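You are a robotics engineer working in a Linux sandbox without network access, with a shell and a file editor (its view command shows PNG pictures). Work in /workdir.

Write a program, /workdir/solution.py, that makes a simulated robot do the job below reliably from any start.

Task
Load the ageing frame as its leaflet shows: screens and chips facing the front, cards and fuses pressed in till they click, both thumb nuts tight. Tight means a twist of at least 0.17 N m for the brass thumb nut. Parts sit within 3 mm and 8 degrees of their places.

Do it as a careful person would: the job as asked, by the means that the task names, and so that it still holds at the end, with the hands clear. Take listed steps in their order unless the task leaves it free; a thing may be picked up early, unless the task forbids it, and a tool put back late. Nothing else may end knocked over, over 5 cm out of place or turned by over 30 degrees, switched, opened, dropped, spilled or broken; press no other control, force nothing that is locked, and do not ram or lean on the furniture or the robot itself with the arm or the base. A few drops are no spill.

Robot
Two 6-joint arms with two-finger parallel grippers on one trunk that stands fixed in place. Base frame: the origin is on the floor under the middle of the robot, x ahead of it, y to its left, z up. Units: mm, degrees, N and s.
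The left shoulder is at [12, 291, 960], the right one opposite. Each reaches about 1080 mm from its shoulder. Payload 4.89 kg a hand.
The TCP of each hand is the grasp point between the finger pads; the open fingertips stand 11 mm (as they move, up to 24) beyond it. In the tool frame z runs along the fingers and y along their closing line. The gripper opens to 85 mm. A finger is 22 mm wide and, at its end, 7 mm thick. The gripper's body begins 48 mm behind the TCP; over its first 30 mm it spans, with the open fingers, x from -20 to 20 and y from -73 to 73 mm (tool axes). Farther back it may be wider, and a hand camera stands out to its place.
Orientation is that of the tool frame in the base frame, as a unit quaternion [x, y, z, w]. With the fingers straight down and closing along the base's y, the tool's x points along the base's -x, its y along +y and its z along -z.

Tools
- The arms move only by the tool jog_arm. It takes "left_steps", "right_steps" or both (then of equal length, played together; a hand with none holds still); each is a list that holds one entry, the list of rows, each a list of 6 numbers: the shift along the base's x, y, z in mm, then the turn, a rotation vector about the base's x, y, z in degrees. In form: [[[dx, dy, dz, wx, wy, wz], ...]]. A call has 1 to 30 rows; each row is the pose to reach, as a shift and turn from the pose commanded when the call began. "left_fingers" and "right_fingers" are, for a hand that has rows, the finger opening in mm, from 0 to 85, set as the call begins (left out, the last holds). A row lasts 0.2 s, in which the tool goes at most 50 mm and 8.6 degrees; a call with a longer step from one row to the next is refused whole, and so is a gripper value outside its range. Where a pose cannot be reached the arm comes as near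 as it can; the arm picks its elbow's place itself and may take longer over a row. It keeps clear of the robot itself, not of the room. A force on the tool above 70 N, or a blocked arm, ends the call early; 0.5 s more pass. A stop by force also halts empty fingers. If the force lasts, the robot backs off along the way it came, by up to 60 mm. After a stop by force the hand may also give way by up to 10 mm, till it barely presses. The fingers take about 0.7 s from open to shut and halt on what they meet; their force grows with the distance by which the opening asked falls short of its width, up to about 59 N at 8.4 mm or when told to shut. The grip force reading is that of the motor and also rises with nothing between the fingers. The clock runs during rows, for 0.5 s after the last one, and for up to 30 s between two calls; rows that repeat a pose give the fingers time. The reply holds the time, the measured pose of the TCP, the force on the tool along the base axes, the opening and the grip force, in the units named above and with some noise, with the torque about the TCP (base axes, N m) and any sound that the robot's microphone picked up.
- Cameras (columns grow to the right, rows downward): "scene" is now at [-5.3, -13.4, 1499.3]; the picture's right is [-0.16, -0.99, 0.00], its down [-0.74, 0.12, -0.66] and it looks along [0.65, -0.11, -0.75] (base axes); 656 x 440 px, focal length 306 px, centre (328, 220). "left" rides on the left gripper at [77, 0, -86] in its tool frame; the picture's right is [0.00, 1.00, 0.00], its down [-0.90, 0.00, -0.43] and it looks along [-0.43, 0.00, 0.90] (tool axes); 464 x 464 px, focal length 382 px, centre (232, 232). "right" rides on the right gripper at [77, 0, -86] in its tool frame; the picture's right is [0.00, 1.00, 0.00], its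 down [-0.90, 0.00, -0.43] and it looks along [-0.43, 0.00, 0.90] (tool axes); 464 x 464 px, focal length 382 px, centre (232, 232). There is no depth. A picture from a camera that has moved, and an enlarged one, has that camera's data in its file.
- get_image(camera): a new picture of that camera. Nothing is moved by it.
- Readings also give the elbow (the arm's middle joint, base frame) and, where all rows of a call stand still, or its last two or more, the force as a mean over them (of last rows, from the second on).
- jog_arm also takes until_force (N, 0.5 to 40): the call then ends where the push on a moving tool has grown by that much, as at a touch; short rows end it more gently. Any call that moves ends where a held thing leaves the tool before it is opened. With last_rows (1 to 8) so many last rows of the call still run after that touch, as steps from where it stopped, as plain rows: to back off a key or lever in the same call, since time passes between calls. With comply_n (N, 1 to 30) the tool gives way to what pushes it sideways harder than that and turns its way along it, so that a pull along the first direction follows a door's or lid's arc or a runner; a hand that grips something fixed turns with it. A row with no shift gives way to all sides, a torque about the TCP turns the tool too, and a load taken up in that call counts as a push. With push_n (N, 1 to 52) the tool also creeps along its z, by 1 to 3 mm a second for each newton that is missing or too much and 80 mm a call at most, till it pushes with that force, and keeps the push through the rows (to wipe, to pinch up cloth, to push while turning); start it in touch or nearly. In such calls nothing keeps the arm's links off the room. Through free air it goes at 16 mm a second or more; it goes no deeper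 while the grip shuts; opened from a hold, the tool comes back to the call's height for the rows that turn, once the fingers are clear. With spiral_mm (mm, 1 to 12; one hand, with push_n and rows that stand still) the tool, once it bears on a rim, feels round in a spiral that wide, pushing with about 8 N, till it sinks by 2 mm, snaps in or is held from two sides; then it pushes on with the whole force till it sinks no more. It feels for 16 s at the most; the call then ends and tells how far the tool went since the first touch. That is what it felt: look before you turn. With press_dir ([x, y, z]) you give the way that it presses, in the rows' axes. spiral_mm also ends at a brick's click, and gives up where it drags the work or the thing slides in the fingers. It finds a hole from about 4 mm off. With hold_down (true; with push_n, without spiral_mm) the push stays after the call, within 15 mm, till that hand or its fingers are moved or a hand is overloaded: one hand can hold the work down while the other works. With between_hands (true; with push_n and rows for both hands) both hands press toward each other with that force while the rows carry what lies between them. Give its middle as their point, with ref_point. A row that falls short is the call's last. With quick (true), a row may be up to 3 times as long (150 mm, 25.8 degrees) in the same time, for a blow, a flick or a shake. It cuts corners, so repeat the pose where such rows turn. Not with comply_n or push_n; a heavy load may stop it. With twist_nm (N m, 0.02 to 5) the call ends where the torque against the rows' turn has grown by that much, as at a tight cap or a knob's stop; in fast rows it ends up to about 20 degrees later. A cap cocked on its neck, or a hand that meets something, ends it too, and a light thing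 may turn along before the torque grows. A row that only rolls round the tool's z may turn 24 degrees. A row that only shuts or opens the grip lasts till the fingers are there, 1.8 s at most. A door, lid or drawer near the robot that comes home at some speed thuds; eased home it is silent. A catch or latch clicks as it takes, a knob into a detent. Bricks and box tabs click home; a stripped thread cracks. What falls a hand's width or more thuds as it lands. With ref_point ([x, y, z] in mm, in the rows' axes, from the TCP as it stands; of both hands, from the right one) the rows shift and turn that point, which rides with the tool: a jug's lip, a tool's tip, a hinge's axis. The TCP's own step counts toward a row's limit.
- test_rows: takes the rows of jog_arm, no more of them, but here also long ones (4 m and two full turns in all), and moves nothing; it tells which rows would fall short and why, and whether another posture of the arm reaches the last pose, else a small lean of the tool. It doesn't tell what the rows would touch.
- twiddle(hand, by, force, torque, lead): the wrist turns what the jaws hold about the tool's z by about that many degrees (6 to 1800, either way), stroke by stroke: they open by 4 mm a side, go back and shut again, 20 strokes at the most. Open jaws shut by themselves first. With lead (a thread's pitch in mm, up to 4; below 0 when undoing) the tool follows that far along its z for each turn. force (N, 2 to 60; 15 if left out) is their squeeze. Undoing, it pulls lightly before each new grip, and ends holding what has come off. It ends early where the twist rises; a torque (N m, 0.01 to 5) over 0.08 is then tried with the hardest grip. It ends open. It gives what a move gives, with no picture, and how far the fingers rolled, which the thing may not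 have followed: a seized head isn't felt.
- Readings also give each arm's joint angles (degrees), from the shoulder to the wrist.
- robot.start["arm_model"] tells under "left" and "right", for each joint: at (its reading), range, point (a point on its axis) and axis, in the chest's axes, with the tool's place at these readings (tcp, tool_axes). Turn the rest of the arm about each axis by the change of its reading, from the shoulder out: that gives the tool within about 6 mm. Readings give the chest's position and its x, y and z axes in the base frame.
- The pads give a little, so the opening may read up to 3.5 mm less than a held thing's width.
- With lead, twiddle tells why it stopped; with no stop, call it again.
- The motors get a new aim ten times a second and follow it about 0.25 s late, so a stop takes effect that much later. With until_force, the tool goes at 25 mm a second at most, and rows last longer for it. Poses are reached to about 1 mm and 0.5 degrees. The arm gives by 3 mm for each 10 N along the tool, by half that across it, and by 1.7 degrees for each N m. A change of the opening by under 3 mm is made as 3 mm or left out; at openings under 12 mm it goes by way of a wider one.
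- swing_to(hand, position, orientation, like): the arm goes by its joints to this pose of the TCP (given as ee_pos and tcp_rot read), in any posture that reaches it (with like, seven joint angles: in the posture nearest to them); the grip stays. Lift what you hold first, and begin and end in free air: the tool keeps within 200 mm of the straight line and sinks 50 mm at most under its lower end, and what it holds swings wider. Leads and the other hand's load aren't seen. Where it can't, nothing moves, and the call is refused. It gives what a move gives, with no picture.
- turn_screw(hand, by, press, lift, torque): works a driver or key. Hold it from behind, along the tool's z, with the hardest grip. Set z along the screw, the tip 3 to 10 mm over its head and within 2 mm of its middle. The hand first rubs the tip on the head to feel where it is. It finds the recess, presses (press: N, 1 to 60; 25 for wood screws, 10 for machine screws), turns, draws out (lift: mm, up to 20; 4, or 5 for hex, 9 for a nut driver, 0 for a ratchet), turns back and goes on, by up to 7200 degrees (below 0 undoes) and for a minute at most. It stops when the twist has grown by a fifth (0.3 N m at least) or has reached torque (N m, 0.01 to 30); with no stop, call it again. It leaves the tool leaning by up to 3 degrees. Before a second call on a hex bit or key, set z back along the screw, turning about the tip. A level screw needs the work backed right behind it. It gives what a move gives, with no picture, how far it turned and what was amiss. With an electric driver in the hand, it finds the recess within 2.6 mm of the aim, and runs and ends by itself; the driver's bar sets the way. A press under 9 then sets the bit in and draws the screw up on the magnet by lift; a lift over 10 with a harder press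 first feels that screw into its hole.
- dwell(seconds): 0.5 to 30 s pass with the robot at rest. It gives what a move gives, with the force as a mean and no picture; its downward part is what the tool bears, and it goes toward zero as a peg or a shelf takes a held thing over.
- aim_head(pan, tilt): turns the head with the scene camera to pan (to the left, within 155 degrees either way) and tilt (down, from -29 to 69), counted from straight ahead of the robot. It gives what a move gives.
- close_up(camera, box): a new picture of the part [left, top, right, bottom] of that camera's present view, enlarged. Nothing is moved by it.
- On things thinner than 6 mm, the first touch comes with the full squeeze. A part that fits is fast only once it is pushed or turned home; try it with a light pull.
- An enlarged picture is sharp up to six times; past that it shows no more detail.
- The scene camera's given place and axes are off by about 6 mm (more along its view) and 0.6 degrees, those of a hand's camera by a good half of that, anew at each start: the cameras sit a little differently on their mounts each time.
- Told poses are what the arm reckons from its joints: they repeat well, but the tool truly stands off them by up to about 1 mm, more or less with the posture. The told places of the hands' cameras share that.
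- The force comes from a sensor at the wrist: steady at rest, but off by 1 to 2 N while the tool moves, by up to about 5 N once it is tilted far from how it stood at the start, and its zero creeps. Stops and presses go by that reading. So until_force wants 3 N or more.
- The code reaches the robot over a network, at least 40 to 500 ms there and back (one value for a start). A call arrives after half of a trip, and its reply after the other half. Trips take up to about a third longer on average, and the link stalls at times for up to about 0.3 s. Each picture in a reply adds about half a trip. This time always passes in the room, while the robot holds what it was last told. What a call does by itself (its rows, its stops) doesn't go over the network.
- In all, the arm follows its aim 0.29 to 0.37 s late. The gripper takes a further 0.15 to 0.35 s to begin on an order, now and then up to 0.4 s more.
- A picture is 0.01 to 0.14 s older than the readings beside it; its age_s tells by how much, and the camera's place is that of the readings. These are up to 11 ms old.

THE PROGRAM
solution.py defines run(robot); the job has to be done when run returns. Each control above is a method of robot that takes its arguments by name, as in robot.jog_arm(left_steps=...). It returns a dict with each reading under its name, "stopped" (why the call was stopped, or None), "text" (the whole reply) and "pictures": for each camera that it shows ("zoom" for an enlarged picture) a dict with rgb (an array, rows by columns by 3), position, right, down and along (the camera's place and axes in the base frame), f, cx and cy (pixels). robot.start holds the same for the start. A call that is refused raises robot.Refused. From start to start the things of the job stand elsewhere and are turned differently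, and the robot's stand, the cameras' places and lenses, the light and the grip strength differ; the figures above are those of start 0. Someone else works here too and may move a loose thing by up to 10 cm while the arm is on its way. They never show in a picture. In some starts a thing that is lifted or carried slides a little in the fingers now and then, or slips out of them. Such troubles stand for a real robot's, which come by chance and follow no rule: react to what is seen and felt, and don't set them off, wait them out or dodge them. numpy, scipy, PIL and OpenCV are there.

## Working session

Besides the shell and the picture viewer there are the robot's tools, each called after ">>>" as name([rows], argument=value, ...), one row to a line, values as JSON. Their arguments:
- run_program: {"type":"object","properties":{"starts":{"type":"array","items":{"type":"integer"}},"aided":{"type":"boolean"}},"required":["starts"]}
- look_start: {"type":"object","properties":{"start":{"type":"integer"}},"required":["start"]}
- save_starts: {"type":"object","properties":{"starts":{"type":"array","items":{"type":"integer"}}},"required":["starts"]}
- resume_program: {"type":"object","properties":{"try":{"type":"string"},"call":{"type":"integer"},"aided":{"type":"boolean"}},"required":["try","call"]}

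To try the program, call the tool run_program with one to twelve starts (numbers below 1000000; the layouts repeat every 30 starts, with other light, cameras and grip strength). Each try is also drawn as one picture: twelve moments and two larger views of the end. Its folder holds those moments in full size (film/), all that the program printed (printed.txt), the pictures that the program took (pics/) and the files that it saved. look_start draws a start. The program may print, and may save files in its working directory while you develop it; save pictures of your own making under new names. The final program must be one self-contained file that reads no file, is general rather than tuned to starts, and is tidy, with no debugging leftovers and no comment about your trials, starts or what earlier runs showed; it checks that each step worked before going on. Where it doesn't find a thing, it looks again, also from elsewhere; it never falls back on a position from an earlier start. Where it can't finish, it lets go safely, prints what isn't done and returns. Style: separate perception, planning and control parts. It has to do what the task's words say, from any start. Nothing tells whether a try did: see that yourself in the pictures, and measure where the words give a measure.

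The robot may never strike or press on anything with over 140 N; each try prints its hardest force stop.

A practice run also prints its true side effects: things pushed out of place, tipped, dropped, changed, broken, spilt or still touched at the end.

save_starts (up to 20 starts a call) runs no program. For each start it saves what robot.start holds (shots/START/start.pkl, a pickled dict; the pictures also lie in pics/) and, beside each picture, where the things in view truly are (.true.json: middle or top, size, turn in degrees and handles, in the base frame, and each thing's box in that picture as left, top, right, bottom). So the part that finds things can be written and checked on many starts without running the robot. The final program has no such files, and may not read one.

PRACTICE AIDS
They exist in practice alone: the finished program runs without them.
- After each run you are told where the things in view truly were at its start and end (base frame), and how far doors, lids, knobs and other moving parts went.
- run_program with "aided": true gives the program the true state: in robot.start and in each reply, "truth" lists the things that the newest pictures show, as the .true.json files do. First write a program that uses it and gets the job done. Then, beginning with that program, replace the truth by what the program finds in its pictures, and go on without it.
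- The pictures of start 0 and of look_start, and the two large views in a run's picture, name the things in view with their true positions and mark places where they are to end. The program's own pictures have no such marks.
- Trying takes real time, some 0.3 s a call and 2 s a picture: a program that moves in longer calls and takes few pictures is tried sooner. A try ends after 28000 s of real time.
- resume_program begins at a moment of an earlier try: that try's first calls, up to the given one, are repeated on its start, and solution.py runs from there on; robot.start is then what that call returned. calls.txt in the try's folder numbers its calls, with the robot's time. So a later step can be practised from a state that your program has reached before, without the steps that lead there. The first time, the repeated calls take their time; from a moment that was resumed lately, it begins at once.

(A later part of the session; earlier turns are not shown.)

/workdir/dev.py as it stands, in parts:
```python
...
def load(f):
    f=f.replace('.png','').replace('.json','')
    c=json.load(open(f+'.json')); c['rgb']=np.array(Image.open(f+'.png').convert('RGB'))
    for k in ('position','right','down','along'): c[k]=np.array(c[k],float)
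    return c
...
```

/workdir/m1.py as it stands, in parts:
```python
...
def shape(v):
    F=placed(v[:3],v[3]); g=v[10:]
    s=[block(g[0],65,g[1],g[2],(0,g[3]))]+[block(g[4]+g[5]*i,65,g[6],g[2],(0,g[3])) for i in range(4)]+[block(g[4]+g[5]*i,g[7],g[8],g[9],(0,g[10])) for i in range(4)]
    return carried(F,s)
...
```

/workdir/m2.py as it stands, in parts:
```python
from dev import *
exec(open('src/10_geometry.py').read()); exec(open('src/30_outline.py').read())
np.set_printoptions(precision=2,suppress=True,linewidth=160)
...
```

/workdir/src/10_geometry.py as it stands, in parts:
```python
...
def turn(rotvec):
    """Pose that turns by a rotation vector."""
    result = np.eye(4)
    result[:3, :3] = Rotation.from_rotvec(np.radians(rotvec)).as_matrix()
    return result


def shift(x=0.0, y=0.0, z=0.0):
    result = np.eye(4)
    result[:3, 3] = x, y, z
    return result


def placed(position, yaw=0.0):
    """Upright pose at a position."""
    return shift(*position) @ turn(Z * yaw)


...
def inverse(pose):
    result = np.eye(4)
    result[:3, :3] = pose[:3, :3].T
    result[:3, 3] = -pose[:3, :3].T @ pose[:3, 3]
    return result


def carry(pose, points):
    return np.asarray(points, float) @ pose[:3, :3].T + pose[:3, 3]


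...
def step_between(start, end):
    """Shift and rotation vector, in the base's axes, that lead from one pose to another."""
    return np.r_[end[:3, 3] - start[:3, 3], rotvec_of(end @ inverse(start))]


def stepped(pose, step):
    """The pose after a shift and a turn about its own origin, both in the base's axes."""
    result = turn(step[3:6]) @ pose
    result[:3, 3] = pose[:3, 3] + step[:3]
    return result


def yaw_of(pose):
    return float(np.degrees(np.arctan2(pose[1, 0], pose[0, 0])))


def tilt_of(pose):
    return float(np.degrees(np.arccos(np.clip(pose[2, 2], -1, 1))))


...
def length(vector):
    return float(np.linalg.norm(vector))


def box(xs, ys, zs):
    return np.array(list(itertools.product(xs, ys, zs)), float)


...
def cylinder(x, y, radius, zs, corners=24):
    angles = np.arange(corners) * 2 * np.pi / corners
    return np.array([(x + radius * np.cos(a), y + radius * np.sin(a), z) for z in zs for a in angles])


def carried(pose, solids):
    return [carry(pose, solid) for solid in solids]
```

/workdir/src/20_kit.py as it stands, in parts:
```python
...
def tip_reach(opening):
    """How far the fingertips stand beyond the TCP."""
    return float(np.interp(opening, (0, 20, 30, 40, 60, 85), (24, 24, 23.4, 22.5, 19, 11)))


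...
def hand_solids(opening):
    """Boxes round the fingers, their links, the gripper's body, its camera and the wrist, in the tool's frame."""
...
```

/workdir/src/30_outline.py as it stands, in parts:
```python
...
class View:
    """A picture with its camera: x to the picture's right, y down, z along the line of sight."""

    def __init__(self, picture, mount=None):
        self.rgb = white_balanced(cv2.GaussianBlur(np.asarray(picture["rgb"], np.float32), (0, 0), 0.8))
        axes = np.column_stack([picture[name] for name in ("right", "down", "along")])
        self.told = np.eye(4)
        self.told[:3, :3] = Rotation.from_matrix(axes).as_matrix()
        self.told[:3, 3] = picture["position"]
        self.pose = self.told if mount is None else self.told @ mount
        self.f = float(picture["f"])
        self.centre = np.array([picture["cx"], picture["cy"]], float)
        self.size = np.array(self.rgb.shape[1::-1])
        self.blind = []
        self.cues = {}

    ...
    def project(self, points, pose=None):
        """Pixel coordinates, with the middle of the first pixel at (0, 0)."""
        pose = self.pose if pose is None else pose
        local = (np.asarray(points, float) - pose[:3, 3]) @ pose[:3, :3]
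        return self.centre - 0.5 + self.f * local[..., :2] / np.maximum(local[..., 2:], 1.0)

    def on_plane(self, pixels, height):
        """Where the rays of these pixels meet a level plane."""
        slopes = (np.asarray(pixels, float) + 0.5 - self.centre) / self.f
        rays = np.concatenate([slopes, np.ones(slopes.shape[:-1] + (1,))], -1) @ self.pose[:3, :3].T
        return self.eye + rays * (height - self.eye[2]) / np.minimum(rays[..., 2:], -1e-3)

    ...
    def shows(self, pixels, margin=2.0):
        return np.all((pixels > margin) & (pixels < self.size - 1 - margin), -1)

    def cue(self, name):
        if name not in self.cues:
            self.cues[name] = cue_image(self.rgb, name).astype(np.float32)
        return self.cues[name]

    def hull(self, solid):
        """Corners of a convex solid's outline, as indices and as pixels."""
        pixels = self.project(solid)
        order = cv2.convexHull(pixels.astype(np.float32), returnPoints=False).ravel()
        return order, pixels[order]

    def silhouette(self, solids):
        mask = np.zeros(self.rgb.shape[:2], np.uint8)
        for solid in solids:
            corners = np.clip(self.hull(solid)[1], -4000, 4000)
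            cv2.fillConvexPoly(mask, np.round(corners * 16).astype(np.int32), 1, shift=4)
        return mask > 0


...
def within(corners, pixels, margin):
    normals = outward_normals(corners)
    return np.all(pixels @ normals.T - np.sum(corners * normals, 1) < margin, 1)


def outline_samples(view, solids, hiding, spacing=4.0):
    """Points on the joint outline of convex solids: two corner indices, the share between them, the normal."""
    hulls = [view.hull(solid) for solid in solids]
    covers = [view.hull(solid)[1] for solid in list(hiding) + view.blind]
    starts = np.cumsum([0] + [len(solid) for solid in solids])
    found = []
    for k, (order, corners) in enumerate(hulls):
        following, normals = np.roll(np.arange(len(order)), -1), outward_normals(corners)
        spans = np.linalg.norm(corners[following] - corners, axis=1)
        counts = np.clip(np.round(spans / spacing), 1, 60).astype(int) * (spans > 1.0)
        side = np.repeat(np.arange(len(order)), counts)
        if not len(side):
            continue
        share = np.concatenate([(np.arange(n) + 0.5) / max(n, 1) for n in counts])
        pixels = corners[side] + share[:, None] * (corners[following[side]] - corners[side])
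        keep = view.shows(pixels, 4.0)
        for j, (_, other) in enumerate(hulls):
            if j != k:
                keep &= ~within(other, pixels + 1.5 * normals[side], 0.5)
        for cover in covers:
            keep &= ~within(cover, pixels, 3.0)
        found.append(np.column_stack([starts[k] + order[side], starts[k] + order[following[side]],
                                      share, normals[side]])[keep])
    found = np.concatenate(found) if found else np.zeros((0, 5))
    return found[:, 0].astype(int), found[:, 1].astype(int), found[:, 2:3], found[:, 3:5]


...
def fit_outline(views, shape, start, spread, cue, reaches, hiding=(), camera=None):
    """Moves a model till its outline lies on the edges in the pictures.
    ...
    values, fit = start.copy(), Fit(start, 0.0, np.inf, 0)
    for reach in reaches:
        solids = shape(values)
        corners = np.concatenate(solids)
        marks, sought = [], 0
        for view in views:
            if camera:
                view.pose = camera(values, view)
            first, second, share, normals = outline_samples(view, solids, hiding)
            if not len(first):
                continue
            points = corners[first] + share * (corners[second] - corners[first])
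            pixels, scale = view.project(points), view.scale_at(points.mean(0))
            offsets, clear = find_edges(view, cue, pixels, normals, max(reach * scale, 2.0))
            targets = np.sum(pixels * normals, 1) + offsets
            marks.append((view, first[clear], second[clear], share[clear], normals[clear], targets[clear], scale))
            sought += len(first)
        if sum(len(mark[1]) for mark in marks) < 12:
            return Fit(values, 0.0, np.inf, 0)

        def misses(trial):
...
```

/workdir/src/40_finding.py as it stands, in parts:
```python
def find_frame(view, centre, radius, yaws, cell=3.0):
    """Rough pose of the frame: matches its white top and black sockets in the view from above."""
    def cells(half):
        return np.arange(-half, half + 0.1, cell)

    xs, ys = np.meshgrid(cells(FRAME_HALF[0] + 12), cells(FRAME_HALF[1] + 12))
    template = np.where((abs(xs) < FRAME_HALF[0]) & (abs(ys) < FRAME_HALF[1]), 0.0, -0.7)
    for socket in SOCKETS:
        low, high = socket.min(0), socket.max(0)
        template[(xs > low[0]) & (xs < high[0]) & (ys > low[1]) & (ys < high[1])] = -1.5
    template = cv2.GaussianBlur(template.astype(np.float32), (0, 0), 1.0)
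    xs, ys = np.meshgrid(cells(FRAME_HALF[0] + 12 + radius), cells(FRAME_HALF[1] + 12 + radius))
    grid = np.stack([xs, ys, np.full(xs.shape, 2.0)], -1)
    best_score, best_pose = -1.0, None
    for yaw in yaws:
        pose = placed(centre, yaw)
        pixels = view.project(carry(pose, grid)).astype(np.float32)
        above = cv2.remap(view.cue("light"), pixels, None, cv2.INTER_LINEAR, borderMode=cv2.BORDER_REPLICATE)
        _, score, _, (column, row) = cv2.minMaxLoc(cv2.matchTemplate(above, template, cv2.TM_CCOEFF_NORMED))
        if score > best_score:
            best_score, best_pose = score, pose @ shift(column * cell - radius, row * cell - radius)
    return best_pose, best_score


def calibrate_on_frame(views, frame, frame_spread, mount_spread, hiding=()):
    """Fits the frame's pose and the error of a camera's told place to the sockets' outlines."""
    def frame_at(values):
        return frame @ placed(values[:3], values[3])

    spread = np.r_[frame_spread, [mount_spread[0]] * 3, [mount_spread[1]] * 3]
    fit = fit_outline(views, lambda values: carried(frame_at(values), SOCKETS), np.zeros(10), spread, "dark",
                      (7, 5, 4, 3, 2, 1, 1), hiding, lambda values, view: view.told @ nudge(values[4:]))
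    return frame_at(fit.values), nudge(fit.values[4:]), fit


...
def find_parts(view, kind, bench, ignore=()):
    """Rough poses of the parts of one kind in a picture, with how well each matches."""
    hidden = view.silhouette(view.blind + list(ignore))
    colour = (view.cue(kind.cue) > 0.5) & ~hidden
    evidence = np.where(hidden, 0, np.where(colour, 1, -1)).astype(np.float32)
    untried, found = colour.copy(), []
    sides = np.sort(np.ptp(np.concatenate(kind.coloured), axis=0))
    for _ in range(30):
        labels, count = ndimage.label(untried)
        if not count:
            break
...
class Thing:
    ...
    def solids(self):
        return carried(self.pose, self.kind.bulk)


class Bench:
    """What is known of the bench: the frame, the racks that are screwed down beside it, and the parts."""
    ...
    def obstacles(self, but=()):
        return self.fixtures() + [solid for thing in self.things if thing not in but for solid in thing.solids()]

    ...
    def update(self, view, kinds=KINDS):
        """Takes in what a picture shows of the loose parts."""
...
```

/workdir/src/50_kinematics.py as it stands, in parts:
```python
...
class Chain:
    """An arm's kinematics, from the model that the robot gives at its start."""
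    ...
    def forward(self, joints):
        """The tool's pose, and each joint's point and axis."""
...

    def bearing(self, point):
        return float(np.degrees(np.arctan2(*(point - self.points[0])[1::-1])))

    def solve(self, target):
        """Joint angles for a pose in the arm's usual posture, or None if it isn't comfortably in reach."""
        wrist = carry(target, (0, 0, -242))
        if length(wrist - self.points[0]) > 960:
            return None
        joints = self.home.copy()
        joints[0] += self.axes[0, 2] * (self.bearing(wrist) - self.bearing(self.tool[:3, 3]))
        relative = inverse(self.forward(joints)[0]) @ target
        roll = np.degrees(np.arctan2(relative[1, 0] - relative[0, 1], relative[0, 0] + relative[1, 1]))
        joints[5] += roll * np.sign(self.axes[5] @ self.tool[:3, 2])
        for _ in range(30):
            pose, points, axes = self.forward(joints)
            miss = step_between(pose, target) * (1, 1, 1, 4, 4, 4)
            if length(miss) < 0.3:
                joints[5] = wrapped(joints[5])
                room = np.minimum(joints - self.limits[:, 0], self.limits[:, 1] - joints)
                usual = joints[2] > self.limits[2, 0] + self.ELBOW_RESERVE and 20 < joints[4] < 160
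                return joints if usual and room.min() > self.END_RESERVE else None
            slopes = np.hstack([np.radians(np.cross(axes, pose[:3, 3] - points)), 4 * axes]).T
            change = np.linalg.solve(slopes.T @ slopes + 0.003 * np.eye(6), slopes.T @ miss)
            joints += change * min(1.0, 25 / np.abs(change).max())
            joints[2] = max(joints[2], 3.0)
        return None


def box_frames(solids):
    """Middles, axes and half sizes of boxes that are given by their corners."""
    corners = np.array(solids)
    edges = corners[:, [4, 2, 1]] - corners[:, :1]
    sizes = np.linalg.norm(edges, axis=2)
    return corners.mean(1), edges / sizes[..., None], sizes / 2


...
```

```bash
cd /workdir; python3 - <<'E'
import re
g=open('src/10_geometry.py').read()
g+='''

def strut(start, end, radius):
    """Box round a round link between two points."""
    along = (end - start) / length(end - start)
    side = np.cross(along, Z if abs(along[2]) < 0.9 else X)
    side /= length(side)
    axes = np.array([along, side, np.cross(along, side)])
    return start + box((-radius, length(end - start) + radius), (-radius, radius), (-radius, radius)) @ axes


def box_frames(solids):
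    """Middles, axes and half sizes of boxes that are given by their corners."""
    corners = np.array(solids)
    edges = corners[:, [4, 2, 1]] - corners[:, :1]
    sizes = np.linalg.norm(edges, axis=2)
    return corners.mean(1), edges / sizes[..., None], sizes / 2


def clearance(first, second, enough=30.0):
    """Smallest gap between two sets of boxes, by their separating axes; below 0 where they overlap."""
    if not len(first) or not len(second):
        return enough
    first, second = np.array(first), np.array(second)
    apart = np.maximum(first.min(1)[:, None] - second.max(1), second.min(1) - first.max(1)[:, None])
    a, b = np.nonzero(apart.max(2) < enough)
    if not len(a):
        return enough
    (middle_a, axes_a, half_a), (middle_b, axes_b, half_b) = box_frames(first[a]), box_frames(second[b])
    crossed = np.cross(axes_a[:, :, None], axes_b[:, None]).reshape(-1, 9, 3)
    sizes = np.linalg.norm(crossed, axis=2, keepdims=True)
    axes = np.concatenate([axes_a, axes_b, np.where(sizes > 0.05, crossed / np.maximum(sizes, 0.05), Z)], 1)
    gaps = np.abs(axes @ (middle_a - middle_b)[..., None])
    for box_axes, half in ((axes_a, half_a), (axes_b, half_b)):
        gaps -= np.abs(axes @ box_axes.transpose(0, 2, 1)) @ half[..., None]
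    return float(min(gaps.max(1).min(), enough))


def blocked(eye, points, solids, grown=0.0):
    """Which of the points are hidden from an eye by one of the boxes."""
    hidden = np.zeros(len(points), bool)
    if len(solids):
        rays = points - eye
        just_before = 1 - 1.5 / np.linalg.norm(rays, axis=1)
        for middle, axes, half in zip(*box_frames(solids)):
            origin, heading = axes @ (eye - middle), rays @ axes.T + 1e-9
            first, second = (-half - grown - origin) / heading, (half + grown - origin) / heading
            near, far = np.minimum(first, second).max(1), np.maximum(first, second).min(1)
            hidden |= (near < far) & (near > 0) & (near < just_before)
    return hidden


def filling(solid, counts=(6, 3, 3)):
    """Points spread through a solid's bounds, clear of its faces."""
    low, high = solid.min(0), solid.max(0)
    return box(*[low[k] + (high[k] - low[k]) * (np.arange(counts[k]) + 1) / (counts[k] + 1) for k in range(3)])
'''
open('src/10_geometry.py','w').write(g)
k=open('src/50_kinematics.py').read()
k=k[:k.index('\n\ndef box_frames')]
k=k.replace('''    def bearing(self''','''    def solids(self, joints):
        """Boxes round the arm's links from the shoulder to the wrist."""
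        _, points, axes = self.forward(joints)
        elbow = points[2] + axes[2] * ((points[1] - points[2]) @ axes[2])
        return [strut(points[1], elbow, 62), strut(points[2], points[3], 48),
                strut(points[3], points[4], 48), strut(points[4], points[5], 46)]

    def bearing(self''')
open('src/50_kinematics.py','w').write(k)
E
cat m2.py | head -60
```

```text
from dev import *
exec(open('src/10_geometry.py').read()); exec(open('src/30_outline.py').read())
np.set_printoptions(precision=2,suppress=True,linewidth=160)
EDGE_STEP=0.08
def dark(rgb):
    g=rgb.mean(2); return 1-g/np.percentile(g,75)
def ch(w):
    return lambda rgb:(rgb@np.array(w,np.float32))/(rgb.sum(2)+25)*3
CUES={'dark':dark,'light':lambda r:-dark(r),'red':ch([1,-1,0]),'brown':ch([1,0,-1]),'green':ch([-1,1,0]),'blue':ch([-1,0,1]),'purple':ch([.5,-1,.5]),'yellow':ch([.5,.5,-1])}
M=nudge([2.16,0.28,3.27,0.23,0.07,0.01]); F=placed([683.27,-187.19,767.57],-44.95)@shift(-1.25,1.7,0)
v8={f.split('/')[-1][:3]:View(load(f),M) for f in sorted(glob.glob('runs/008_start0/pics/0[5-9]*.png'))}
v6={f.split('/')[-1][:3]:View(load(f),M) for f in sorted(glob.glob('runs/006_start0/pics/0[2-9]*.png'))}
def show(n,r): print(n,r.values,round(r.support,2),round(r.misfit,3),r.count)
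vl={f.split('/')[-1][:3]:View(load(f)) for f in sorted(glob.glob('runs/006_start0/pics/0[01]*_zoom.png'))}
v9={f.split('/')[-1][:3]:View(load(f),M) for f in sorted(glob.glob('runs/009_start0/pics/0*_zoom.png'))}
```

```bash
cd /workdir; python3 - <<'E'
s=open('src/30_outline.py').read()
s=s.replace('''    def __init__(self, picture, mount=None):
''','''    def __init__(self, picture, mount=None, blind=()):
''').replace('''        self.blind = []
''','''        self.blind = list(blind)
''')
s=s.replace('''    """A picture with its camera: x to the picture's right, y down, z along the line of sight."""''',
'''    """A picture with its camera: x to the picture's right, y down, z along the line of sight.

    mount corrects the camera's told place; blind holds boxes round the robot, which may be in the way.
    """''')
s=s.replace('''    def cue(self, name):''','''    def sees(self, points, hiding=()):
        """Which points lie in the picture with nothing in front of them."""
        return (self.shows(self.project(points), 4.0) & ~blocked(self.eye, points, self.blind, 1.0)
                & ~blocked(self.eye, points, hiding))

    def blind_spots(self, height):
        """Mask of the pixels where the robot hides a level plane."""
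        if "blind" not in self.cues:
            columns, rows = np.meshgrid(*(np.arange(2, size, 4) for size in self.size))
            points = self.on_plane(np.column_stack([columns.ravel(), rows.ravel()]), height)
            mask = blocked(self.eye, points, self.blind, 1.0).reshape(rows.shape).astype(np.uint8)
            self.cues["blind"] = cv2.resize(mask, tuple(self.size), interpolation=cv2.INTER_NEAREST) > 0
        return self.cues["blind"]

    def cue(self, name):''')
s=s.replace('''def outline_samples(view, solids, hiding, spacing=4.0):''','''def outline_samples(view, solids, spacing=4.0):''')
s=s.replace('''    covers = [view.hull(solid)[1] for solid in list(hiding) + view.blind]
''','')
s=s.replace('''        for cover in covers:
            keep &= ~within(cover, pixels, 3.0)
''','')
s=s.replace('''            first, second, share, normals = outline_samples(view, solids, hiding)
            if not len(first):
                continue
            points = corners[first] + share * (corners[second] - corners[first])
''','''            first, second, share, normals = outline_samples(view, solids)
            points = corners[first] + share * (corners[second] - corners[first])
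            seen = view.sees(points, hiding)
            if not seen.any():
                continue
            first, second, share, normals, points = (each[seen] for each in (first, second, share, normals, points))
''')
open('src/30_outline.py','w').write(s)
E
cat > src/70_control.py <<'E'
# ======================================================================================================
# Control
# ======================================================================================================

class Link:
    """The robot's controls, with its newest readings."""

    def __init__(self, robot):
        self.robot, self.readings = robot, dict(robot.start)

    def call(self, control, **arguments):
        reply = getattr(self.robot, control)(**arguments)
        self.readings.update(reply)
        return reply


class Arm:
    """One arm. aim is the pose that it was last told, from which its rows count."""

    def __init__(self, link, side):
        self.link, self.side = link, side
        self.chain = Chain(link.readings, side)
        self.aim, self.aim_doubt = self.pose, 1.0
        self.opening = WIDE_OPEN
        self.zero = self.reading("ft_force")

    def reading(self, name):
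        return np.array(self.link.readings[f"{self.side}_{name}"], float)

    @property
    def pose(self):
        pose = shift(*self.reading("ee_pos"))
        pose[:3, :3] = Rotation.from_quat(self.reading("tcp_rot")).as_matrix()
        return pose

    @property
    def width(self):
        return float(self.reading("grip_width"))

    @property
    def force(self):
        """Force on the tool since it was last tared."""
        return self.reading("ft_force") - self.zero

    def tare(self):
        self.zero = self.reading("ft_force")

    def solids(self):
        joints = self.reading("joint angles")[self.chain.used]
        return carried(self.pose, hand_solids(self.width)) + self.chain.solids(joints)

    def take_aim(self):
        """After a move that the arm ended by itself: reckons the aim from the pose and the arm's give."""
        pose, force = self.pose, self.force
        give = 0.15 * (force + pose[:3, 2] * (force @ pose[:3, 2]))
        self.aim, self.aim_doubt = shift(*-give) @ pose, 3.0

    def play(self, poses, opening=None, **options):
        """Runs through poses, one row each, and gives the last reply."""
        if opening is not None:
            self.opening = float(np.clip(opening, 0, WIDE_OPEN))
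            options[f"{self.side}_fingers"] = self.opening
        for first in range(0, len(poses), 30):
            rows = [step_between(self.aim, pose).round(3).tolist() for pose in poses[first:first + 30]]
            reply = self.link.call("jog_arm", **{f"{self.side}_steps": [rows]}, **options)
            self.aim = poses[first + len(rows) - 1]
            if reply["stopped"] or "push_n" in options or "comply_n" in options or "out of reach" in reply["text"]:
                self.take_aim()
                break
        return reply

    def settle(self):
        """In free air: brings the reckoned aim nearer to where the arm has come to rest."""
        share = self.aim_doubt / (self.aim_doubt + 1.0)
        self.aim = stepped(self.aim, share * step_between(self.aim, self.pose))
        self.aim_doubt = max(self.aim_doubt * (1 - share), 0.1)
        self.tare()

    def move(self, poses, opening=None, stride=45.0):
        """Moves through free air by way of these poses. Tells whether it arrived."""
        reply = self.play(paced([self.aim] + list(poses), stride) + [poses[-1]], opening)
        arrived = not reply["stopped"] and length(step_between(self.pose, poses[-1])) < 5.0
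        if arrived:
            self.settle()
        return arrived

    def feel(self, pose, force, stride=3.0, **options):
        """Moves straight to a pose, but stops at a touch. Tells whether it touched."""
        return bool(self.play(paced([self.aim, pose], stride), until_force=force, **options)["stopped"])

    def set_fingers(self, opening):
        self.play([self.aim], opening)
        return self.width


class Camera:
    """The scene camera, or the one on an arm. mount corrects its told place."""

    def __init__(self, link, name, arms, arm=None):
        self.link, self.name, self.arms, self.arm = link, name, arms, arm
        self.whole = View(link.readings["pictures"][name])
        self.seat = inverse(arm.pose) @ self.whole.told if arm else self.whole.told
        self.mount = None

    def look(self, points=None, margin=1.0):
        """A new picture, enlarged round the points if there are any."""
        pose = self.arm.pose @ self.seat if self.arm else self.seat
        size, zoom = self.whole.size, 1.0
        if points is not None:
            pixels = self.whole.project(points, pose if self.mount is None else pose @ self.mount) + 0.5
            zoom = min(6.0, float(np.min(size / (margin * np.ptp(pixels, axis=0) + 1))))
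        if zoom < 1.15:
            picture = self.link.call("get_image", camera=self.name)["pictures"][self.name]
        else:
            half = size / zoom / 2
            middle = np.clip((pixels.min(0) + pixels.max(0)) / 2, half, size - half)
            frame = np.r_[middle - half, middle + half].round(1).tolist()
            picture = self.link.call("close_up", camera=self.name, box=frame)["pictures"]["zoom"]
        return View(picture, self.mount, [solid for arm in self.arms for solid in arm.solids()])
E
cat > src/55_routes.py <<'E'
def paced(poses, stride):
    """Rows along the straight stretches between poses, none longer than the stride or than the arm can turn."""
    steps = [step_between(start, end) for start, end in zip(poses, poses[1:])]
    ends = np.cumsum([0.0] + [max(length(step[:3]) / stride, length(step[3:]) / 8.0, 1e-6) for step in steps])
    rows = []
    for mark in np.linspace(0, ends[-1], int(np.ceil(ends[-1])) + 1)[1:]:
        k = min(int(np.searchsorted(ends, mark)), len(steps)) - 1
        rows.append(stepped(poses[k], steps[k] * (mark - ends[k]) / (ends[k + 1] - ends[k])))
    return rows


def raised(pose, height):
    return shift(z=height) @ pose


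def find_route(chain, start, end, carrying, obstacles, margin=15.0):
    """Poses that lead from start to end at the lowest height where the tool's boxes stay clear, or None."""
    def lifted(pose, level):
        rise = max(level - pose[2, 3], 0.0)
        inward = (chain.points[0] - pose[:3, 3]) * (1, 1, 0)
        for share in (0.0, 0.4, 1.0):
            via = shift(*(Z * rise + share * rise * inward / length(inward))) @ pose
            joints = chain.solve(via, relaxed=True)
            if joints is not None:
                return via, joints
        return None, None

    needed = min(margin, *(clearance(carried(pose, carrying), obstacles) - 1.0 for pose in (start, end)))
    lowest = min(start[2, 3], end[2, 3])
    for level in lowest + np.array([0, 25, 50, 80, 120, 170, 230, 300]):
        (up, first), (over, last) = lifted(start, level), lifted(end, level)
        if up is None or over is None:
            continue
        count = int(max(length(up[:3, 3] - over[:3, 3]) / 15, np.abs(last - first).max() / 6)) + 1
        joints = [first + (last - first) * k / count for k in range(1, count)]
        across = [chain.forward(each)[0] for each in joints]
        if all(clearance(carried(pose, carrying) + chain.solids(each), obstacles) >= needed
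               for pose, each in zip(across, joints)):
            return [up] + across + [over, end]
    return None
E
python3 - <<'E'
s=open('/workdir/src/50_kinematics.py').read()
s=s.replace('''    def solve(self, target):
        """Joint angles for a pose in the arm's usual posture, or None if it isn't comfortably in reach."""''','''    def solve(self, target, relaxed=False):
        """Joint angles for a pose in the arm's usual posture, or None if it isn't comfortably in reach."""
        reserve = 0.3 if relaxed else 1.0''')
s=s.replace('''usual = joints[2] > self.limits[2, 0] + self.ELBOW_RESERVE and 20 < joints[4] < 160
                return joints if usual and room.min() > self.END_RESERVE else None''','''usual = room[2] > reserve * self.ELBOW_RESERVE and abs(joints[4] - 90) < 80 - 10 * reserve
                return joints if usual and room.min() > reserve * self.END_RESERVE else None''')
open('/workdir/src/50_kinematics.py','w').write(s)
E
```

```text
(no output)
```

```bash
cd /workdir; cat > src/52_grips.py <<'E'
class Grip:
    """A way to hold a part: pose is the tool's pose in the part's frame.

    The fingers close on point, along the part's y when spin is 0, and reach past it by bite. A lean
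    above 0 raises the camera's side; aside moves the pads toward the camera.
    """

    def __init__(self, point, spin, lean, bite, width, play=5.0, cost=0.0, aside=0.0):
        self.pose = (shift(*point) @ turn(Z * spin) @ turn(Y * lean) @ FINGERS_DOWN
                     @ shift(aside, 0, bite - tip_reach(width)))
        self.width, self.opening, self.cost = width, width + 2 * play, cost
        self.label = (tuple(point), spin, lean, play)  #dev


def grips_for(kind):
    faces, edges = (0, 180), (90, -90)
    leans = (0, 10, -10, 20, -20, 28, -28, 35, -35, 42, -42)
    if kind in (PATTERN_CARD, DRIVER_CARD):
        width = float(np.ptp(kind.coloured[0][:, 0]))
        return ([Grip((0, 0, 39), spin, lean, 8, 8, 4.5) for spin in faces for lean in leans]
                + [Grip((0, 0, 39), spin, lean, 7, width, 4, 3.0) for spin in edges for lean in leans])
    if kind is FUSE:
        return ([Grip((0, 0, 14), spin, lean, 4.5 - abs(lean) / 9, 5, 4) for spin in faces for lean in leans[:5]]
                + [Grip((0, 0, 14), spin, lean, 4.5 - abs(lean) / 9, 19, 3, 1.0)
                   for spin in edges for lean in leans[:7]])
    if kind is BAR:
        return [Grip((x, 0, 1), spin, 0, 0, 16, 5, abs(x) / 20) for spin in faces for x in (0, 30, -30, 60, -60)]
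    if kind is NUT:
        return [Grip((0, 0, 4.5), spin, 0, 0, 23.5, 5) for spin in range(0, 360, 30)]
    if kind is CRADLE:
        return [Grip((x, 0, 9), spin, lean, 6.5 - abs(lean) / 6, 20, 4, abs(x) / 20)
                for spin in faces for x in (0, -25) for lean in leans[:7]]
    return [Grip((2, 0, 38), spin, lean, 8, 2.3, 5.5) for spin in faces for lean in leans[:7]]


def hover_pose(tool, distance=55.0):
    """Pose short of a grip, from which the hand's camera has the part in its middle."""
    return tool @ shift(z=-distance)


def viewpoint(camera_seat, point, attitude, distance):
    """Pose of a tool with this attitude whose camera looks at a point from a distance."""
    return shift(*point) @ attitude @ shift(*-carry(camera_seat, Z * distance))
E
cat > src/80_job.py <<'E'
# ======================================================================================================
# The job
# ======================================================================================================

class Trouble(Exception):
    """Something that the job can't get past."""


class Job:
    def __init__(self, robot):
        self.link = Link(robot)
        self.arms = [Arm(self.link, side) for side in ("right", "left")]
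        self.scene = Camera(self.link, "scene", self.arms)
        self.cameras = {arm: Camera(self.link, arm.side, self.arms, arm) for arm in self.arms}
        self.frames = {}
        self.bench = None

    def parking_pose(self, arm):
        return shift(380, np.copysign(400, arm.chain.points[0, 1]), 1100) @ FINGERS_DOWN

    def travel(self, arm, pose, opening=None, load=(), but=(), stride=45.0):
        """Takes a hand to a pose, over whatever is in the way."""
        carrying = hand_solids(max(arm.width, opening or 0.0)) + list(load)
        route = find_route(arm.chain, arm.aim, pose, carrying, self.bench.obstacles(but) if self.bench else [])
        log('travel', arm.side, pose[:3, 3], None if route is None else (len(route), route[0][2, 3]))  #dev
        return route is not None and arm.move(route, opening, stride)

    def park(self, arm):
        if length(step_between(arm.aim, self.parking_pose(arm))) > 5:
            self.travel(arm, self.parking_pose(arm))

    def locate_frame(self):
        view = self.scene.look()
        centre = view.on_plane(view.centre, BENCH_HEIGHT + FRAME_HEIGHT)
        frame, score = find_frame(view, centre, 400, range(-90, 91, 3))
        log('frame', frame[:3, 3], yaw_of(frame), score)  #dev
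        view = self.scene.look(carry(frame, FRAME_BODY), 1.25)
        frame, score = find_frame(view, frame[:3, 3], 24, yaw_of(frame) + np.arange(-4, 4.1), 1.5)
        fit = fit_outline([view], lambda values: carried(frame @ placed((*values[:2], 0), values[2]), SOCKETS),
                          np.zeros(3), (3, 3, 1), "dark", (4, 2, 1))
        log('frame', frame[:3, 3], yaw_of(frame), score, vars(fit))  #dev
        self.bench = Bench(frame @ placed((*fit.values[:2], 0), fit.values[2]))
        return view

    def calibrate(self, arm):
        """Looks at the sockets from several sides, to find the frame as this arm reckons and its camera's place."""
        camera, frame, views = self.cameras[arm], self.bench.frame, []
        target = carry(frame, (6, 43, 0))
        outward = np.radians(arm.chain.bearing(target))
        across = np.array([np.sin(outward), -np.cos(outward), 0])
        for spin, least_lean, distance in ((0, 0, 210), (90, 0, 250), (180, 0, 210), (180, 25, 210)):
            for lean in range(least_lean, 41, 10):
                attitude = turn(across * lean) @ turn(Z * (yaw_of(frame) + spin)) @ FINGERS_DOWN
                pose = viewpoint(camera.seat, target, attitude, distance)
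                if arm.chain.solve(pose) is not None and self.travel(arm, pose, WIDE_OPEN):
                    views.append(camera.look())
                    break
        hiding = carried(frame, STUDS) + [solid for thing in self.bench.things for solid in thing.solids()]
        spread = (10, 10, 3, 1.5) if not self.frames else (1, 1, 0.7, 0.15)
        self.frames[arm], camera.mount, fit = calibrate_on_frame(views, frame, spread, (4, 0.5), hiding)
        log('calibrated', arm.side, self.frames[arm][:3, 3], yaw_of(self.frames[arm]), vars(fit))  #dev

    def survey(self):
        """Finds the loose parts anew with the scene camera."""
        for arm in self.arms:
            self.park(arm)
        bench = self.bench
        bench.things = [thing for thing in bench.things if thing.fitted]
        for x, y in ((-230, 200), (-230, -40), (20, 90), (20, -120), (220, 70), (220, -110)):
            view = self.scene.look(carry(bench.at(x, y, -FRAME_HEIGHT), cylinder(0, 0, 190, (0, 30))))
            bench.update(view)
E
cat > build.py <<'E'
import glob,sys
def source(dev=True):
    s='\n\n'.join(open(f).read() for f in sorted(glob.glob('/workdir/src/*.py')))
    if dev: return s+'\n\n'+open('/workdir/dev_wrap.py').read()
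    return ''.join(l for l in s.splitlines(True) if not l.rstrip().endswith('#dev'))
if __name__=='__main__':
    final='--final' in sys.argv
    s=source(not final)
    for extra in sys.argv[1:]:
        if not extra.startswith('--'): s+='\n\n'+open(extra).read()
    open('/workdir/solution.py','w').write(s); compile(s,'solution.py','exec'); print(len(s.splitlines()),'lines')
E
cat > dev_wrap.py <<'E'
import pickle, time, os, sys, traceback
np.set_printoptions(precision=2, suppress=True, linewidth=200)
DEV = {'n': 0, 't': 0.0, 'file': None, 'echo': False}
def _fmt(a):
    if isinstance(a, (float, np.floating)): return f'{a:.2f}'
    if isinstance(a, dict): return '{' + ', '.join(f'{k}:{_fmt(v)}' for k, v in a.items()) + '}'
    if isinstance(a, (list, tuple)): return '(' + ', '.join(_fmt(v) for v in a) + ')'
    return str(a)
def log(*a):
    line = f"[{DEV['n']} {DEV['t']:.0f}s] " + ' '.join(_fmt(x) for x in a)
    if DEV['echo']: print(line)
    elif DEV['file']: DEV['file'].write(line + '\n'); DEV['file'].flush()
def _bare(r):
    r = dict(r); r['pictures'] = {k: {a: b for a, b in p.items() if a != 'rgb'} for k, p in (r.get('pictures') or {}).items()}
    return r
_SKIP = ('time_s', 'left_', 'right_', 'chest', 'head pan')
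class Logged:
    def __init__(self, robot, first=0):
        self.robot, self.start, self.Refused = robot, robot.start, robot.Refused
        DEV['n'] = first; DEV['file'] = open('log.txt', 'w'); self.out = open('replies.pkl', 'wb')
        pickle.dump((first, 'start', {}, _bare(robot.start)), self.out)
    def __getattr__(self, name):
        def call(**kw):
            try: r = getattr(self.robot, name)(**kw)
            except self.Refused as e:
                log('REFUSED', name, e); raise
            DEV['n'] += 1; DEV['t'] = r.get('time_s', DEV['t'])
            pickle.dump((DEV['n'], name, kw, _bare(r)), self.out); self.out.flush()
            words = ' | '.join(l for l in r['text'].splitlines() if l.strip() and not l.startswith(_SKIP))
            if name not in ('get_image', 'close_up'):
                side = kw.get('hand') or ('left' if 'left_steps' in kw else 'right')
                opts = {k: v for k, v in kw.items() if not k.endswith('_steps')}
                rows = kw.get(side + '_steps', [[]])[0]
                log('  >', name, side[0], len(rows), opts, np.array(r[side + '_ee_pos']), 'F', np.array(r[side + '_ft_force']), 'M', np.array(r[side + '_moment']), 'w', r[side + '_grip_width'], 'g', r[side + '_gripper_force'], words[:400])
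            return r
        return call
E
cat > tmp/x1.py <<'E'
def run(robot):
    job = Job(Logged(robot))
    for arm in job.arms: job.park(arm)
    view = job.locate_frame()
    arm = job.arms[0]
    job.calibrate(arm)
    job.bench.frame = job.frames[arm]
    _, job.scene.mount, fit = calibrate_on_frame([view], job.bench.frame, (0.01,)*4, (6, 0.6), carried(job.bench.frame, STUDS))
    log('scene', vars(fit))
    try: job.survey()
    except Exception: log(traceback.format_exc())
    for t in job.bench.things: log(t.kind.name, t.middle, yaw_of(t.pose), tilt_of(t.pose))
E
python3 build.py tmp/x1.py
```

```text
1085 lines
```

>>> run_program(starts=[0], aided=true)

```text
start 0: the program ran to its end; ended at 30 s after 19 calls; force stops 0; side effects: none; picture: runs/010_start0/film.png
truly, at the start (base frame, mm): brown module cradle middle [517.0, -243.0, 766.0], turned 160.0 degrees; burn-in display middle [423.0, -120.0, 774.0], turned -45.0 degrees; brown module cradle middle [563.0, 57.0, 766.0], turned -47.0 degrees; burn-in display middle [447.0, -96.0, 774.0], turned -45.0 degrees; brown module cradle middle [671.0, 185.0, 766.0], turned 90.0 degrees; burn-in display middle [471.0, -72.0, 774.0], turned -45.0 degrees; brown module cradle middle [643.0, 98.0, 766.0], turned -47.0 degrees; burn-in display middle [495.0, -48.0, 774.0], turned -45.0 degrees; red clamp bar middle [767.0, -87.0, 744.0], turned -46.0 degrees; purple blade fuse middle [693.0, -394.0, 743.0], turned 154.0 degrees; green driver card middle [848.0, -323.0, 766.0], turned -45.0 degrees; purple blade fuse middle [779.0, -467.0, 743.0], turned -172.0 degrees; green driver card middle [872.0, -299.0, 766.0], turned -45.0 degrees; purple blade fuse middle [757.0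, -383.0, 747.0], turned -42.0 degrees; green driver card middle [920.0, -251.0, 766.0], turned -45.0 degrees; purple blade fuse middle [800.0, -353.0, 755.0], turned -45.0 degrees
truly, at the end (base frame, mm): brown module cradle middle [517.0, -243.0, 766.0], turned 160.0 degrees; burn-in display middle [423.0, -120.0, 774.0], turned -45.0 degrees; brown module cradle middle [563.0, 57.0, 766.0], turned -47.0 degrees; burn-in display middle [447.0, -96.0, 774.0], turned -45.0 degrees; brown module cradle middle [671.0, 185.0, 766.0], turned 90.0 degrees; burn-in display middle [471.0, -72.0, 774.0], turned -45.0 degrees; brown module cradle middle [643.0, 98.0, 766.0], turned -47.0 degrees; burn-in display middle [495.0, -48.0, 774.0], turned -45.0 degrees; red clamp bar middle [767.0, -87.0, 744.0], turned -46.0 degrees; purple blade fuse middle [693.0, -394.0, 743.0], turned 154.0 degrees; green driver card middle [848.0, -323.0, 766.0], turned -45.0 degrees; purple blade fuse middle [779.0, -467.0, 743.0], turned -172.0 degrees; green driver card middle [872.0, -299.0, 766.0], turned -45.0 degrees; purple blade fuse middle [757.0, -383.0, 747.0], turned -42.0 degrees; green driver card middle [920.0, -251.0, 766.0], turned -45.0 degrees; purple blade fuse middle [800.0, -353.0, 755.0], turned -45.0 degrees
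```

```bash
cd /workdir; cut -c1-330 runs/010_start0/log.txt; ls runs/010_start0/pics
```

```text
[0 0s] travel right [ 380. -400. 1100.] (16, 1096.50)
[1 2s]   > jog_arm r 6 {} [ 380.6 -399.6 1099.6] F [ 0.2  0.5 -0.1] M [-0.07  0.03  0.01] w 85.30 g 0.10 right joints allow a turn about the tool's z of: [190.0, -150.0]
[1 2s] travel left [ 380.  400. 1100.] (26, 1042.60)
[2 5s]   > jog_arm l 10 {} [ 380.2  399.7 1100.4] F [ 0.4 -0.9  0.4] M [0.16 0.03 0.  ] w 85.30 g 0.00 left joints allow a turn about the tool's z of: [150.0, -190.0]
[3 5s] frame [ 678.8  -168.32  768.  ] -45.00 0.88
[4 5s] frame [ 677.74 -169.38  768.  ] -45.00 0.83 {values:[ 2.04  0.6  -0.05], support:0.91, misfit:0.12, count:219}
[4 5s] travel right [ 704.56 -134.77  871.4 ] (34, 1099.80)
[5 10s]   > jog_arm r 13 {right_fingers:85.00} [ 703.9 -135.2  871.6] F [-0.5 -0.4 -0.2] M [ 0.06 -0.08  0.01] w 85.30 g 0.00 right joints allow a turn about the tool's z of: [110.0, -230.0]
[6 10s] travel right [ 692.6  -166.19  907.5 ] (18, 871.47)
[7 14s]   > jog_arm r 13 {right_fingers:85.00} [ 693.  -166.4  907.4] F [-0.6  0.  -0.5] M [ 0.   -0.09 -0.01] w 85.30 g 0.20 right joints allow a turn about the tool's z of: [210.0, -140.0]
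[8 14s] travel right [ 723.99 -153.78  871.4 ] (17, 907.48)
[9 18s]   > jog_arm r 13 {right_fingers:85.00} [ 723.6 -153.8  871.3] F [-0.3 -0.5  0.1] M [ 0.06 -0.05  0.  ] w 85.30 g 0.10 right joints allow a turn about the tool's z of: [300.0, -50.0]
[10 18s] travel right [ 683.26 -170.94  863.94] (10, 871.38)
[11 20s]   > jog_arm r 5 {right_fingers:85.00} [ 683.1 -171.1  864.4] F [ 0.   0.1 -0.2] M [ 0.01  0.01 -0.02] w 85.30 g 0.10 right joints allow a turn about the tool's z of: [300.0, -50.0]
[12 20s] calibrated right [ 672.56 -173.69  767.34] -44.96 {values:[-2.65 -7.3  -0.66  0.09  2.11  0.41  3.01  0.23  0.07 -0.  ], support:0.60, misfit:0.11, count:924}
[12 20s] scene {values:[ 0.    0.   -0.   -0.    0.09  6.5  -9.5   0.03  0.24 -0.19], support:1.00, misfit:0.07, count:213}
[12 20s] travel right [ 380. -400. 1100.] (32, 864.02)
[13 26s]   > jog_arm r 19 {} [ 379.7 -399.3 1100.3] F [ 0.4  0.  -0.1] M [0.   0.04 0.  ] w 85.30 g 0.10 right joints allow a turn about the tool's z of: [190.0, -150.0]
[19 26s] clamp bar [761.49 -80.93 743.34] -44.96 0.00
[19 26s] cradle [657.86 197.18 747.34] 93.04 0.00
[19 26s] cradle [551.23  69.1  747.34] -44.96 0.00
[19 26s] cradle [631.34 108.97 747.34] -44.96 0.00
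[19 26s] display [458.31 -13.64 797.34] -44.96 0.00
[19 26s] display [434.72 -37.83 797.34] -44.96 0.00
[19 26s] display [410.38 -61.7  797.34] -44.96 0.00
[19 26s] thumb nut [ 597.28 -318.01  748.34] 0.00 0.00
[19 26s] cradle [ 507.58 -233.26  747.34] -20.96 0.00
[19 26s] display [386.43 -86.12 797.34] -44.96 0.00
[19 26s] blue pattern card [ 882.43 -262.37  765.34] -44.96 0.00
[19 26s] fuse [ 788.2  -340.38  757.34] -44.96 0.00
[19 26s] display [619.32  23.99 793.34] -44.96 0.00
[19 26s] fuse [ 683.61 -379.15  741.84] -20.96 90.00
[19 26s] fuse [ 766.98 -451.58  741.84] 3.04 90.00
[19 26s] fuse [ 743.28 -372.41  745.84] -32.96 90.00
[19 26s] thumb nut [ 651.54 -342.08  748.34] 0.00 0.00
000_left.json
000_left.png
000_right.json
000_right.png
000_scene.json
000_scene.png
003_scene.json
003_scene.png
004_zoom.json
004_zoom.png
007_right.json
007_right.png
009_right.json
009_right.png
012_right.json
012_right.png
014_right.json
014_right.png
017_zoom.json
017_zoom.png
018_zoom.json
018_zoom.png
019_zoom.json
019_zoom.png
020_zoom.json
020_zoom.png
021_zoom.json
021_zoom.png
022_zoom.json
022_zoom.png
```

```bash
cd /workdir; cat runs/010_start0/calls.txt; cat > replay.py <<'E'
"""Offline access to a logged try: replies with pictures, and a robot that replays them."""
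import pickle,glob,json,numpy as np
from PIL import Image
def replies(run):
    run=glob.glob(f'/workdir/runs/{int(run):03d}_*')[0]
    out=[]
    with open(run+'/replies.pkl','rb') as f:
        while True:
            try: out.append(pickle.load(f))
            except Exception: break
    files=sorted(glob.glob(run+'/pics/*.png'))
    n=sum(len(r['pictures']) for _,name,_,r in out[1:])
    it=iter(files[len(files)-n:] if n else [])
    for k,(_,name,kw,r) in enumerate(out):
        for cam,p in r['pictures'].items():
            p['file']=f'{run}/pics/000_{cam}.png' if k==0 else next(it)
    return out
def picture(p):
    p=dict(p); p['rgb']=np.array(Image.open(p['file']).convert('RGB')); return p
def full(r):
    r=dict(r); r['pictures']={k:picture(p) for k,p in r['pictures'].items()}; return r
class Ended(BaseException): pass
class Replay:
    class Refused(Exception): pass
    def __init__(s,run,stop=None):
        s.log=replies(run); s.start=full(s.log[0][3]); s.k=0; s.stop=stop; s.dev={}
    def __getattr__(s,name):
        def call(**kw):
            s.k+=1
            if s.k>=len(s.log) or s.log[s.k][1]!=name or (s.stop and s.log[s.k][0]>s.stop): raise Ended(s.k,name)
            s.dev['n']=s.log[s.k][0]
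            return full(s.log[s.k][3])
        return call
E
python3 - <<'E'
s=open('/workdir/src/40_finding.py').read()
a=s.index('def find_frame'); b=s.index('def calibrate_on_frame')
s=s[:a]+'''def from_above(views, points):
    """Brightness at a grid of points on a plane, as the mean over the views that show each."""
    total, weight = np.zeros(points.shape[:2]), np.full(points.shape[:2], 1e-3)
    for view in views:
        pixels = view.project(points).astype(np.float32)
        open_sight = (~view.blind_spots(points[0, 0, 2])).astype(np.float32)
        seen = cv2.remap(open_sight, pixels, None, cv2.INTER_LINEAR)
        total += seen * cv2.remap(view.cue("light") - np.median(view.cue("light")), pixels, None, cv2.INTER_LINEAR)
        weight += seen
    return (total / weight).astype(np.float32)


def find_frame(views, centre, radius, yaws, cell):
    """Rough pose of the frame: matches its white top and black sockets in the view from above."""
    def cells(half):
        return np.arange(-half, half + 0.1, cell)

    xs, ys = np.meshgrid(cells(FRAME_HALF[0] + 12), cells(FRAME_HALF[1] + 12))
    template = np.where((abs(xs) < FRAME_HALF[0]) & (abs(ys) < FRAME_HALF[1]), 0.0, -0.7)
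    for socket in SOCKETS:
        low, high = socket.min(0), socket.max(0)
        template[(xs > low[0]) & (xs < high[0]) & (ys > low[1]) & (ys < high[1])] = -1.5
    template = cv2.GaussianBlur(template.astype(np.float32), (0, 0), 1.0)
    xs, ys = np.meshgrid(cells(FRAME_HALF[0] + 12 + radius), cells(FRAME_HALF[1] + 12 + radius))
    grid = np.stack([xs, ys, np.full(xs.shape, 3.0)], -1)
    best_score, best_pose = -1.0, None
    for yaw in yaws:
        pose = placed(centre, yaw)
        matches = cv2.matchTemplate(from_above(views, carry(pose, grid)), template, cv2.TM_CCOEFF_NORMED)
        _, score, _, (column, row) = cv2.minMaxLoc(matches)
        if score > best_score:
            best_score, best_pose = score, pose @ shift(column * cell - radius, row * cell - radius)
    return best_pose, best_score


'''+s[b:]
s=s.replace("hidden = view.silhouette(view.blind + list(ignore))","hidden = view.blind_spots(bench.height) | view.silhouette(ignore)")
open('/workdir/src/40_finding.py','w').write(s)
s=open('/workdir/src/80_job.py').read()
s=s.replace("find_frame(view, centre, 400, range(-90, 91, 3))","find_frame([view], centre, 399, range(-90, 91, 3), 3.0)")
a=s.index("        frame, score = find_frame(view, frame[:3, 3], 24"); b=s.index("        return view\n")
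s=s[:a]+'''        frame, score = find_frame([view], frame[:3, 3], 24, yaw_of(frame) + np.arange(-4, 4.1), 1.5)
        log('frame', frame[:3, 3], yaw_of(frame), score)  #dev
        self.bench = Bench(frame)
'''+s[b:]
s=s.replace('''        hiding = carried(frame, STUDS) + [''','''        if not self.frames:
            frame, score = find_frame(views, frame[:3, 3], 39, yaw_of(frame) + np.arange(-2, 2.1), 1.5)
            log('frame by hand', frame[:3, 3], yaw_of(frame), score)  #dev
        hiding = carried(frame, STUDS) + [''')
open('/workdir/src/80_job.py','w').write(s)
E
cat > tmp/t.py <<'E'
import sys; sys.path.insert(0,'/workdir')
import build,replay,dev
exec(build.source()); DEV['echo']=True
Logged=lambda r:r
exec(open('tmp/x1.py').read())
t=time.time(); run(replay.Replay(10)); print(time.time()-t)
E
python3 tmp/t.py | grep -v travel
```

```text
1 2.0 s jog_arm
2 4.9 s jog_arm
3 5.1 s get_image
4 6.6 s close_up
5 10.3 s jog_arm
6 10.5 s get_image
7 14.0 s jog_arm
8 14.2 s get_image
9 17.8 s jog_arm
10 18.0 s get_image
11 19.9 s jog_arm
12 20.1 s get_image
13 25.5 s jog_arm
14 25.7 s close_up
15 26.7 s close_up
16 27.6 s close_up
17 28.4 s close_up
18 29.4 s close_up
19 30.2 s close_up
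[0 0s] frame [ 675.97 -168.32  768.  ] -45.00 0.88
[0 0s] frame [ 677.03 -169.38  768.  ] -45.00 0.83
[0 0s] frame by hand [ 684.45 -185.29  768.  ] -45.00 0.73
[0 0s] calibrated right [ 683.82 -184.97  767.42] -44.94 {values:[-0.68 -0.23 -0.58  0.06  2.31 -0.06  3.34  0.13  0.01 -0.03], support:0.96, misfit:0.10, count:1347}
[0 0s] scene {values:[ 0.    0.   -0.   -0.    3.77  2.47 -3.35  0.03  0.23 -0.21], support:0.68, misfit:0.10, count:169}
[0 0s] clamp bar [765.07 -88.37 743.42] 133.06 0.00
[0 0s] cradle [662.13 192.03 747.42] 93.06 0.00
[0 0s] cradle [557.32  62.87 747.42] -44.94 0.00
[0 0s] cradle [635.73 104.06 747.42] -44.94 0.00
[0 0s] display [463.16 -18.26 797.42] -44.94 0.00
[0 0s] display [439.65 -42.39 797.42] -44.94 0.00
[0 0s] display [415.39 -66.19 797.42] -44.94 0.00
[0 0s] thumb nut [ 601.92 -321.72  748.42] 0.00 0.00
[0 0s] cradle [ 512.46 -237.25  747.42] 159.06 0.00
[0 0s] display [391.53 -90.55 797.42] -44.94 0.00
[0 0s] blue pattern card [ 886.13 -266.1   765.42] -44.94 0.00
[0 0s] fuse [ 792.25 -343.94  757.42] -44.94 0.00
[0 0s] fuse [ 688.03 -382.66  741.92] -20.94 90.00
[0 0s] fuse [ 771.18 -454.85  741.92] 3.06 90.00
[0 0s] fuse [ 751.53 -377.82  741.92] -32.94 90.00
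[0 0s] thumb nut [ 656.03 -345.7   748.42] 0.00 0.00
7.191309928894043
```

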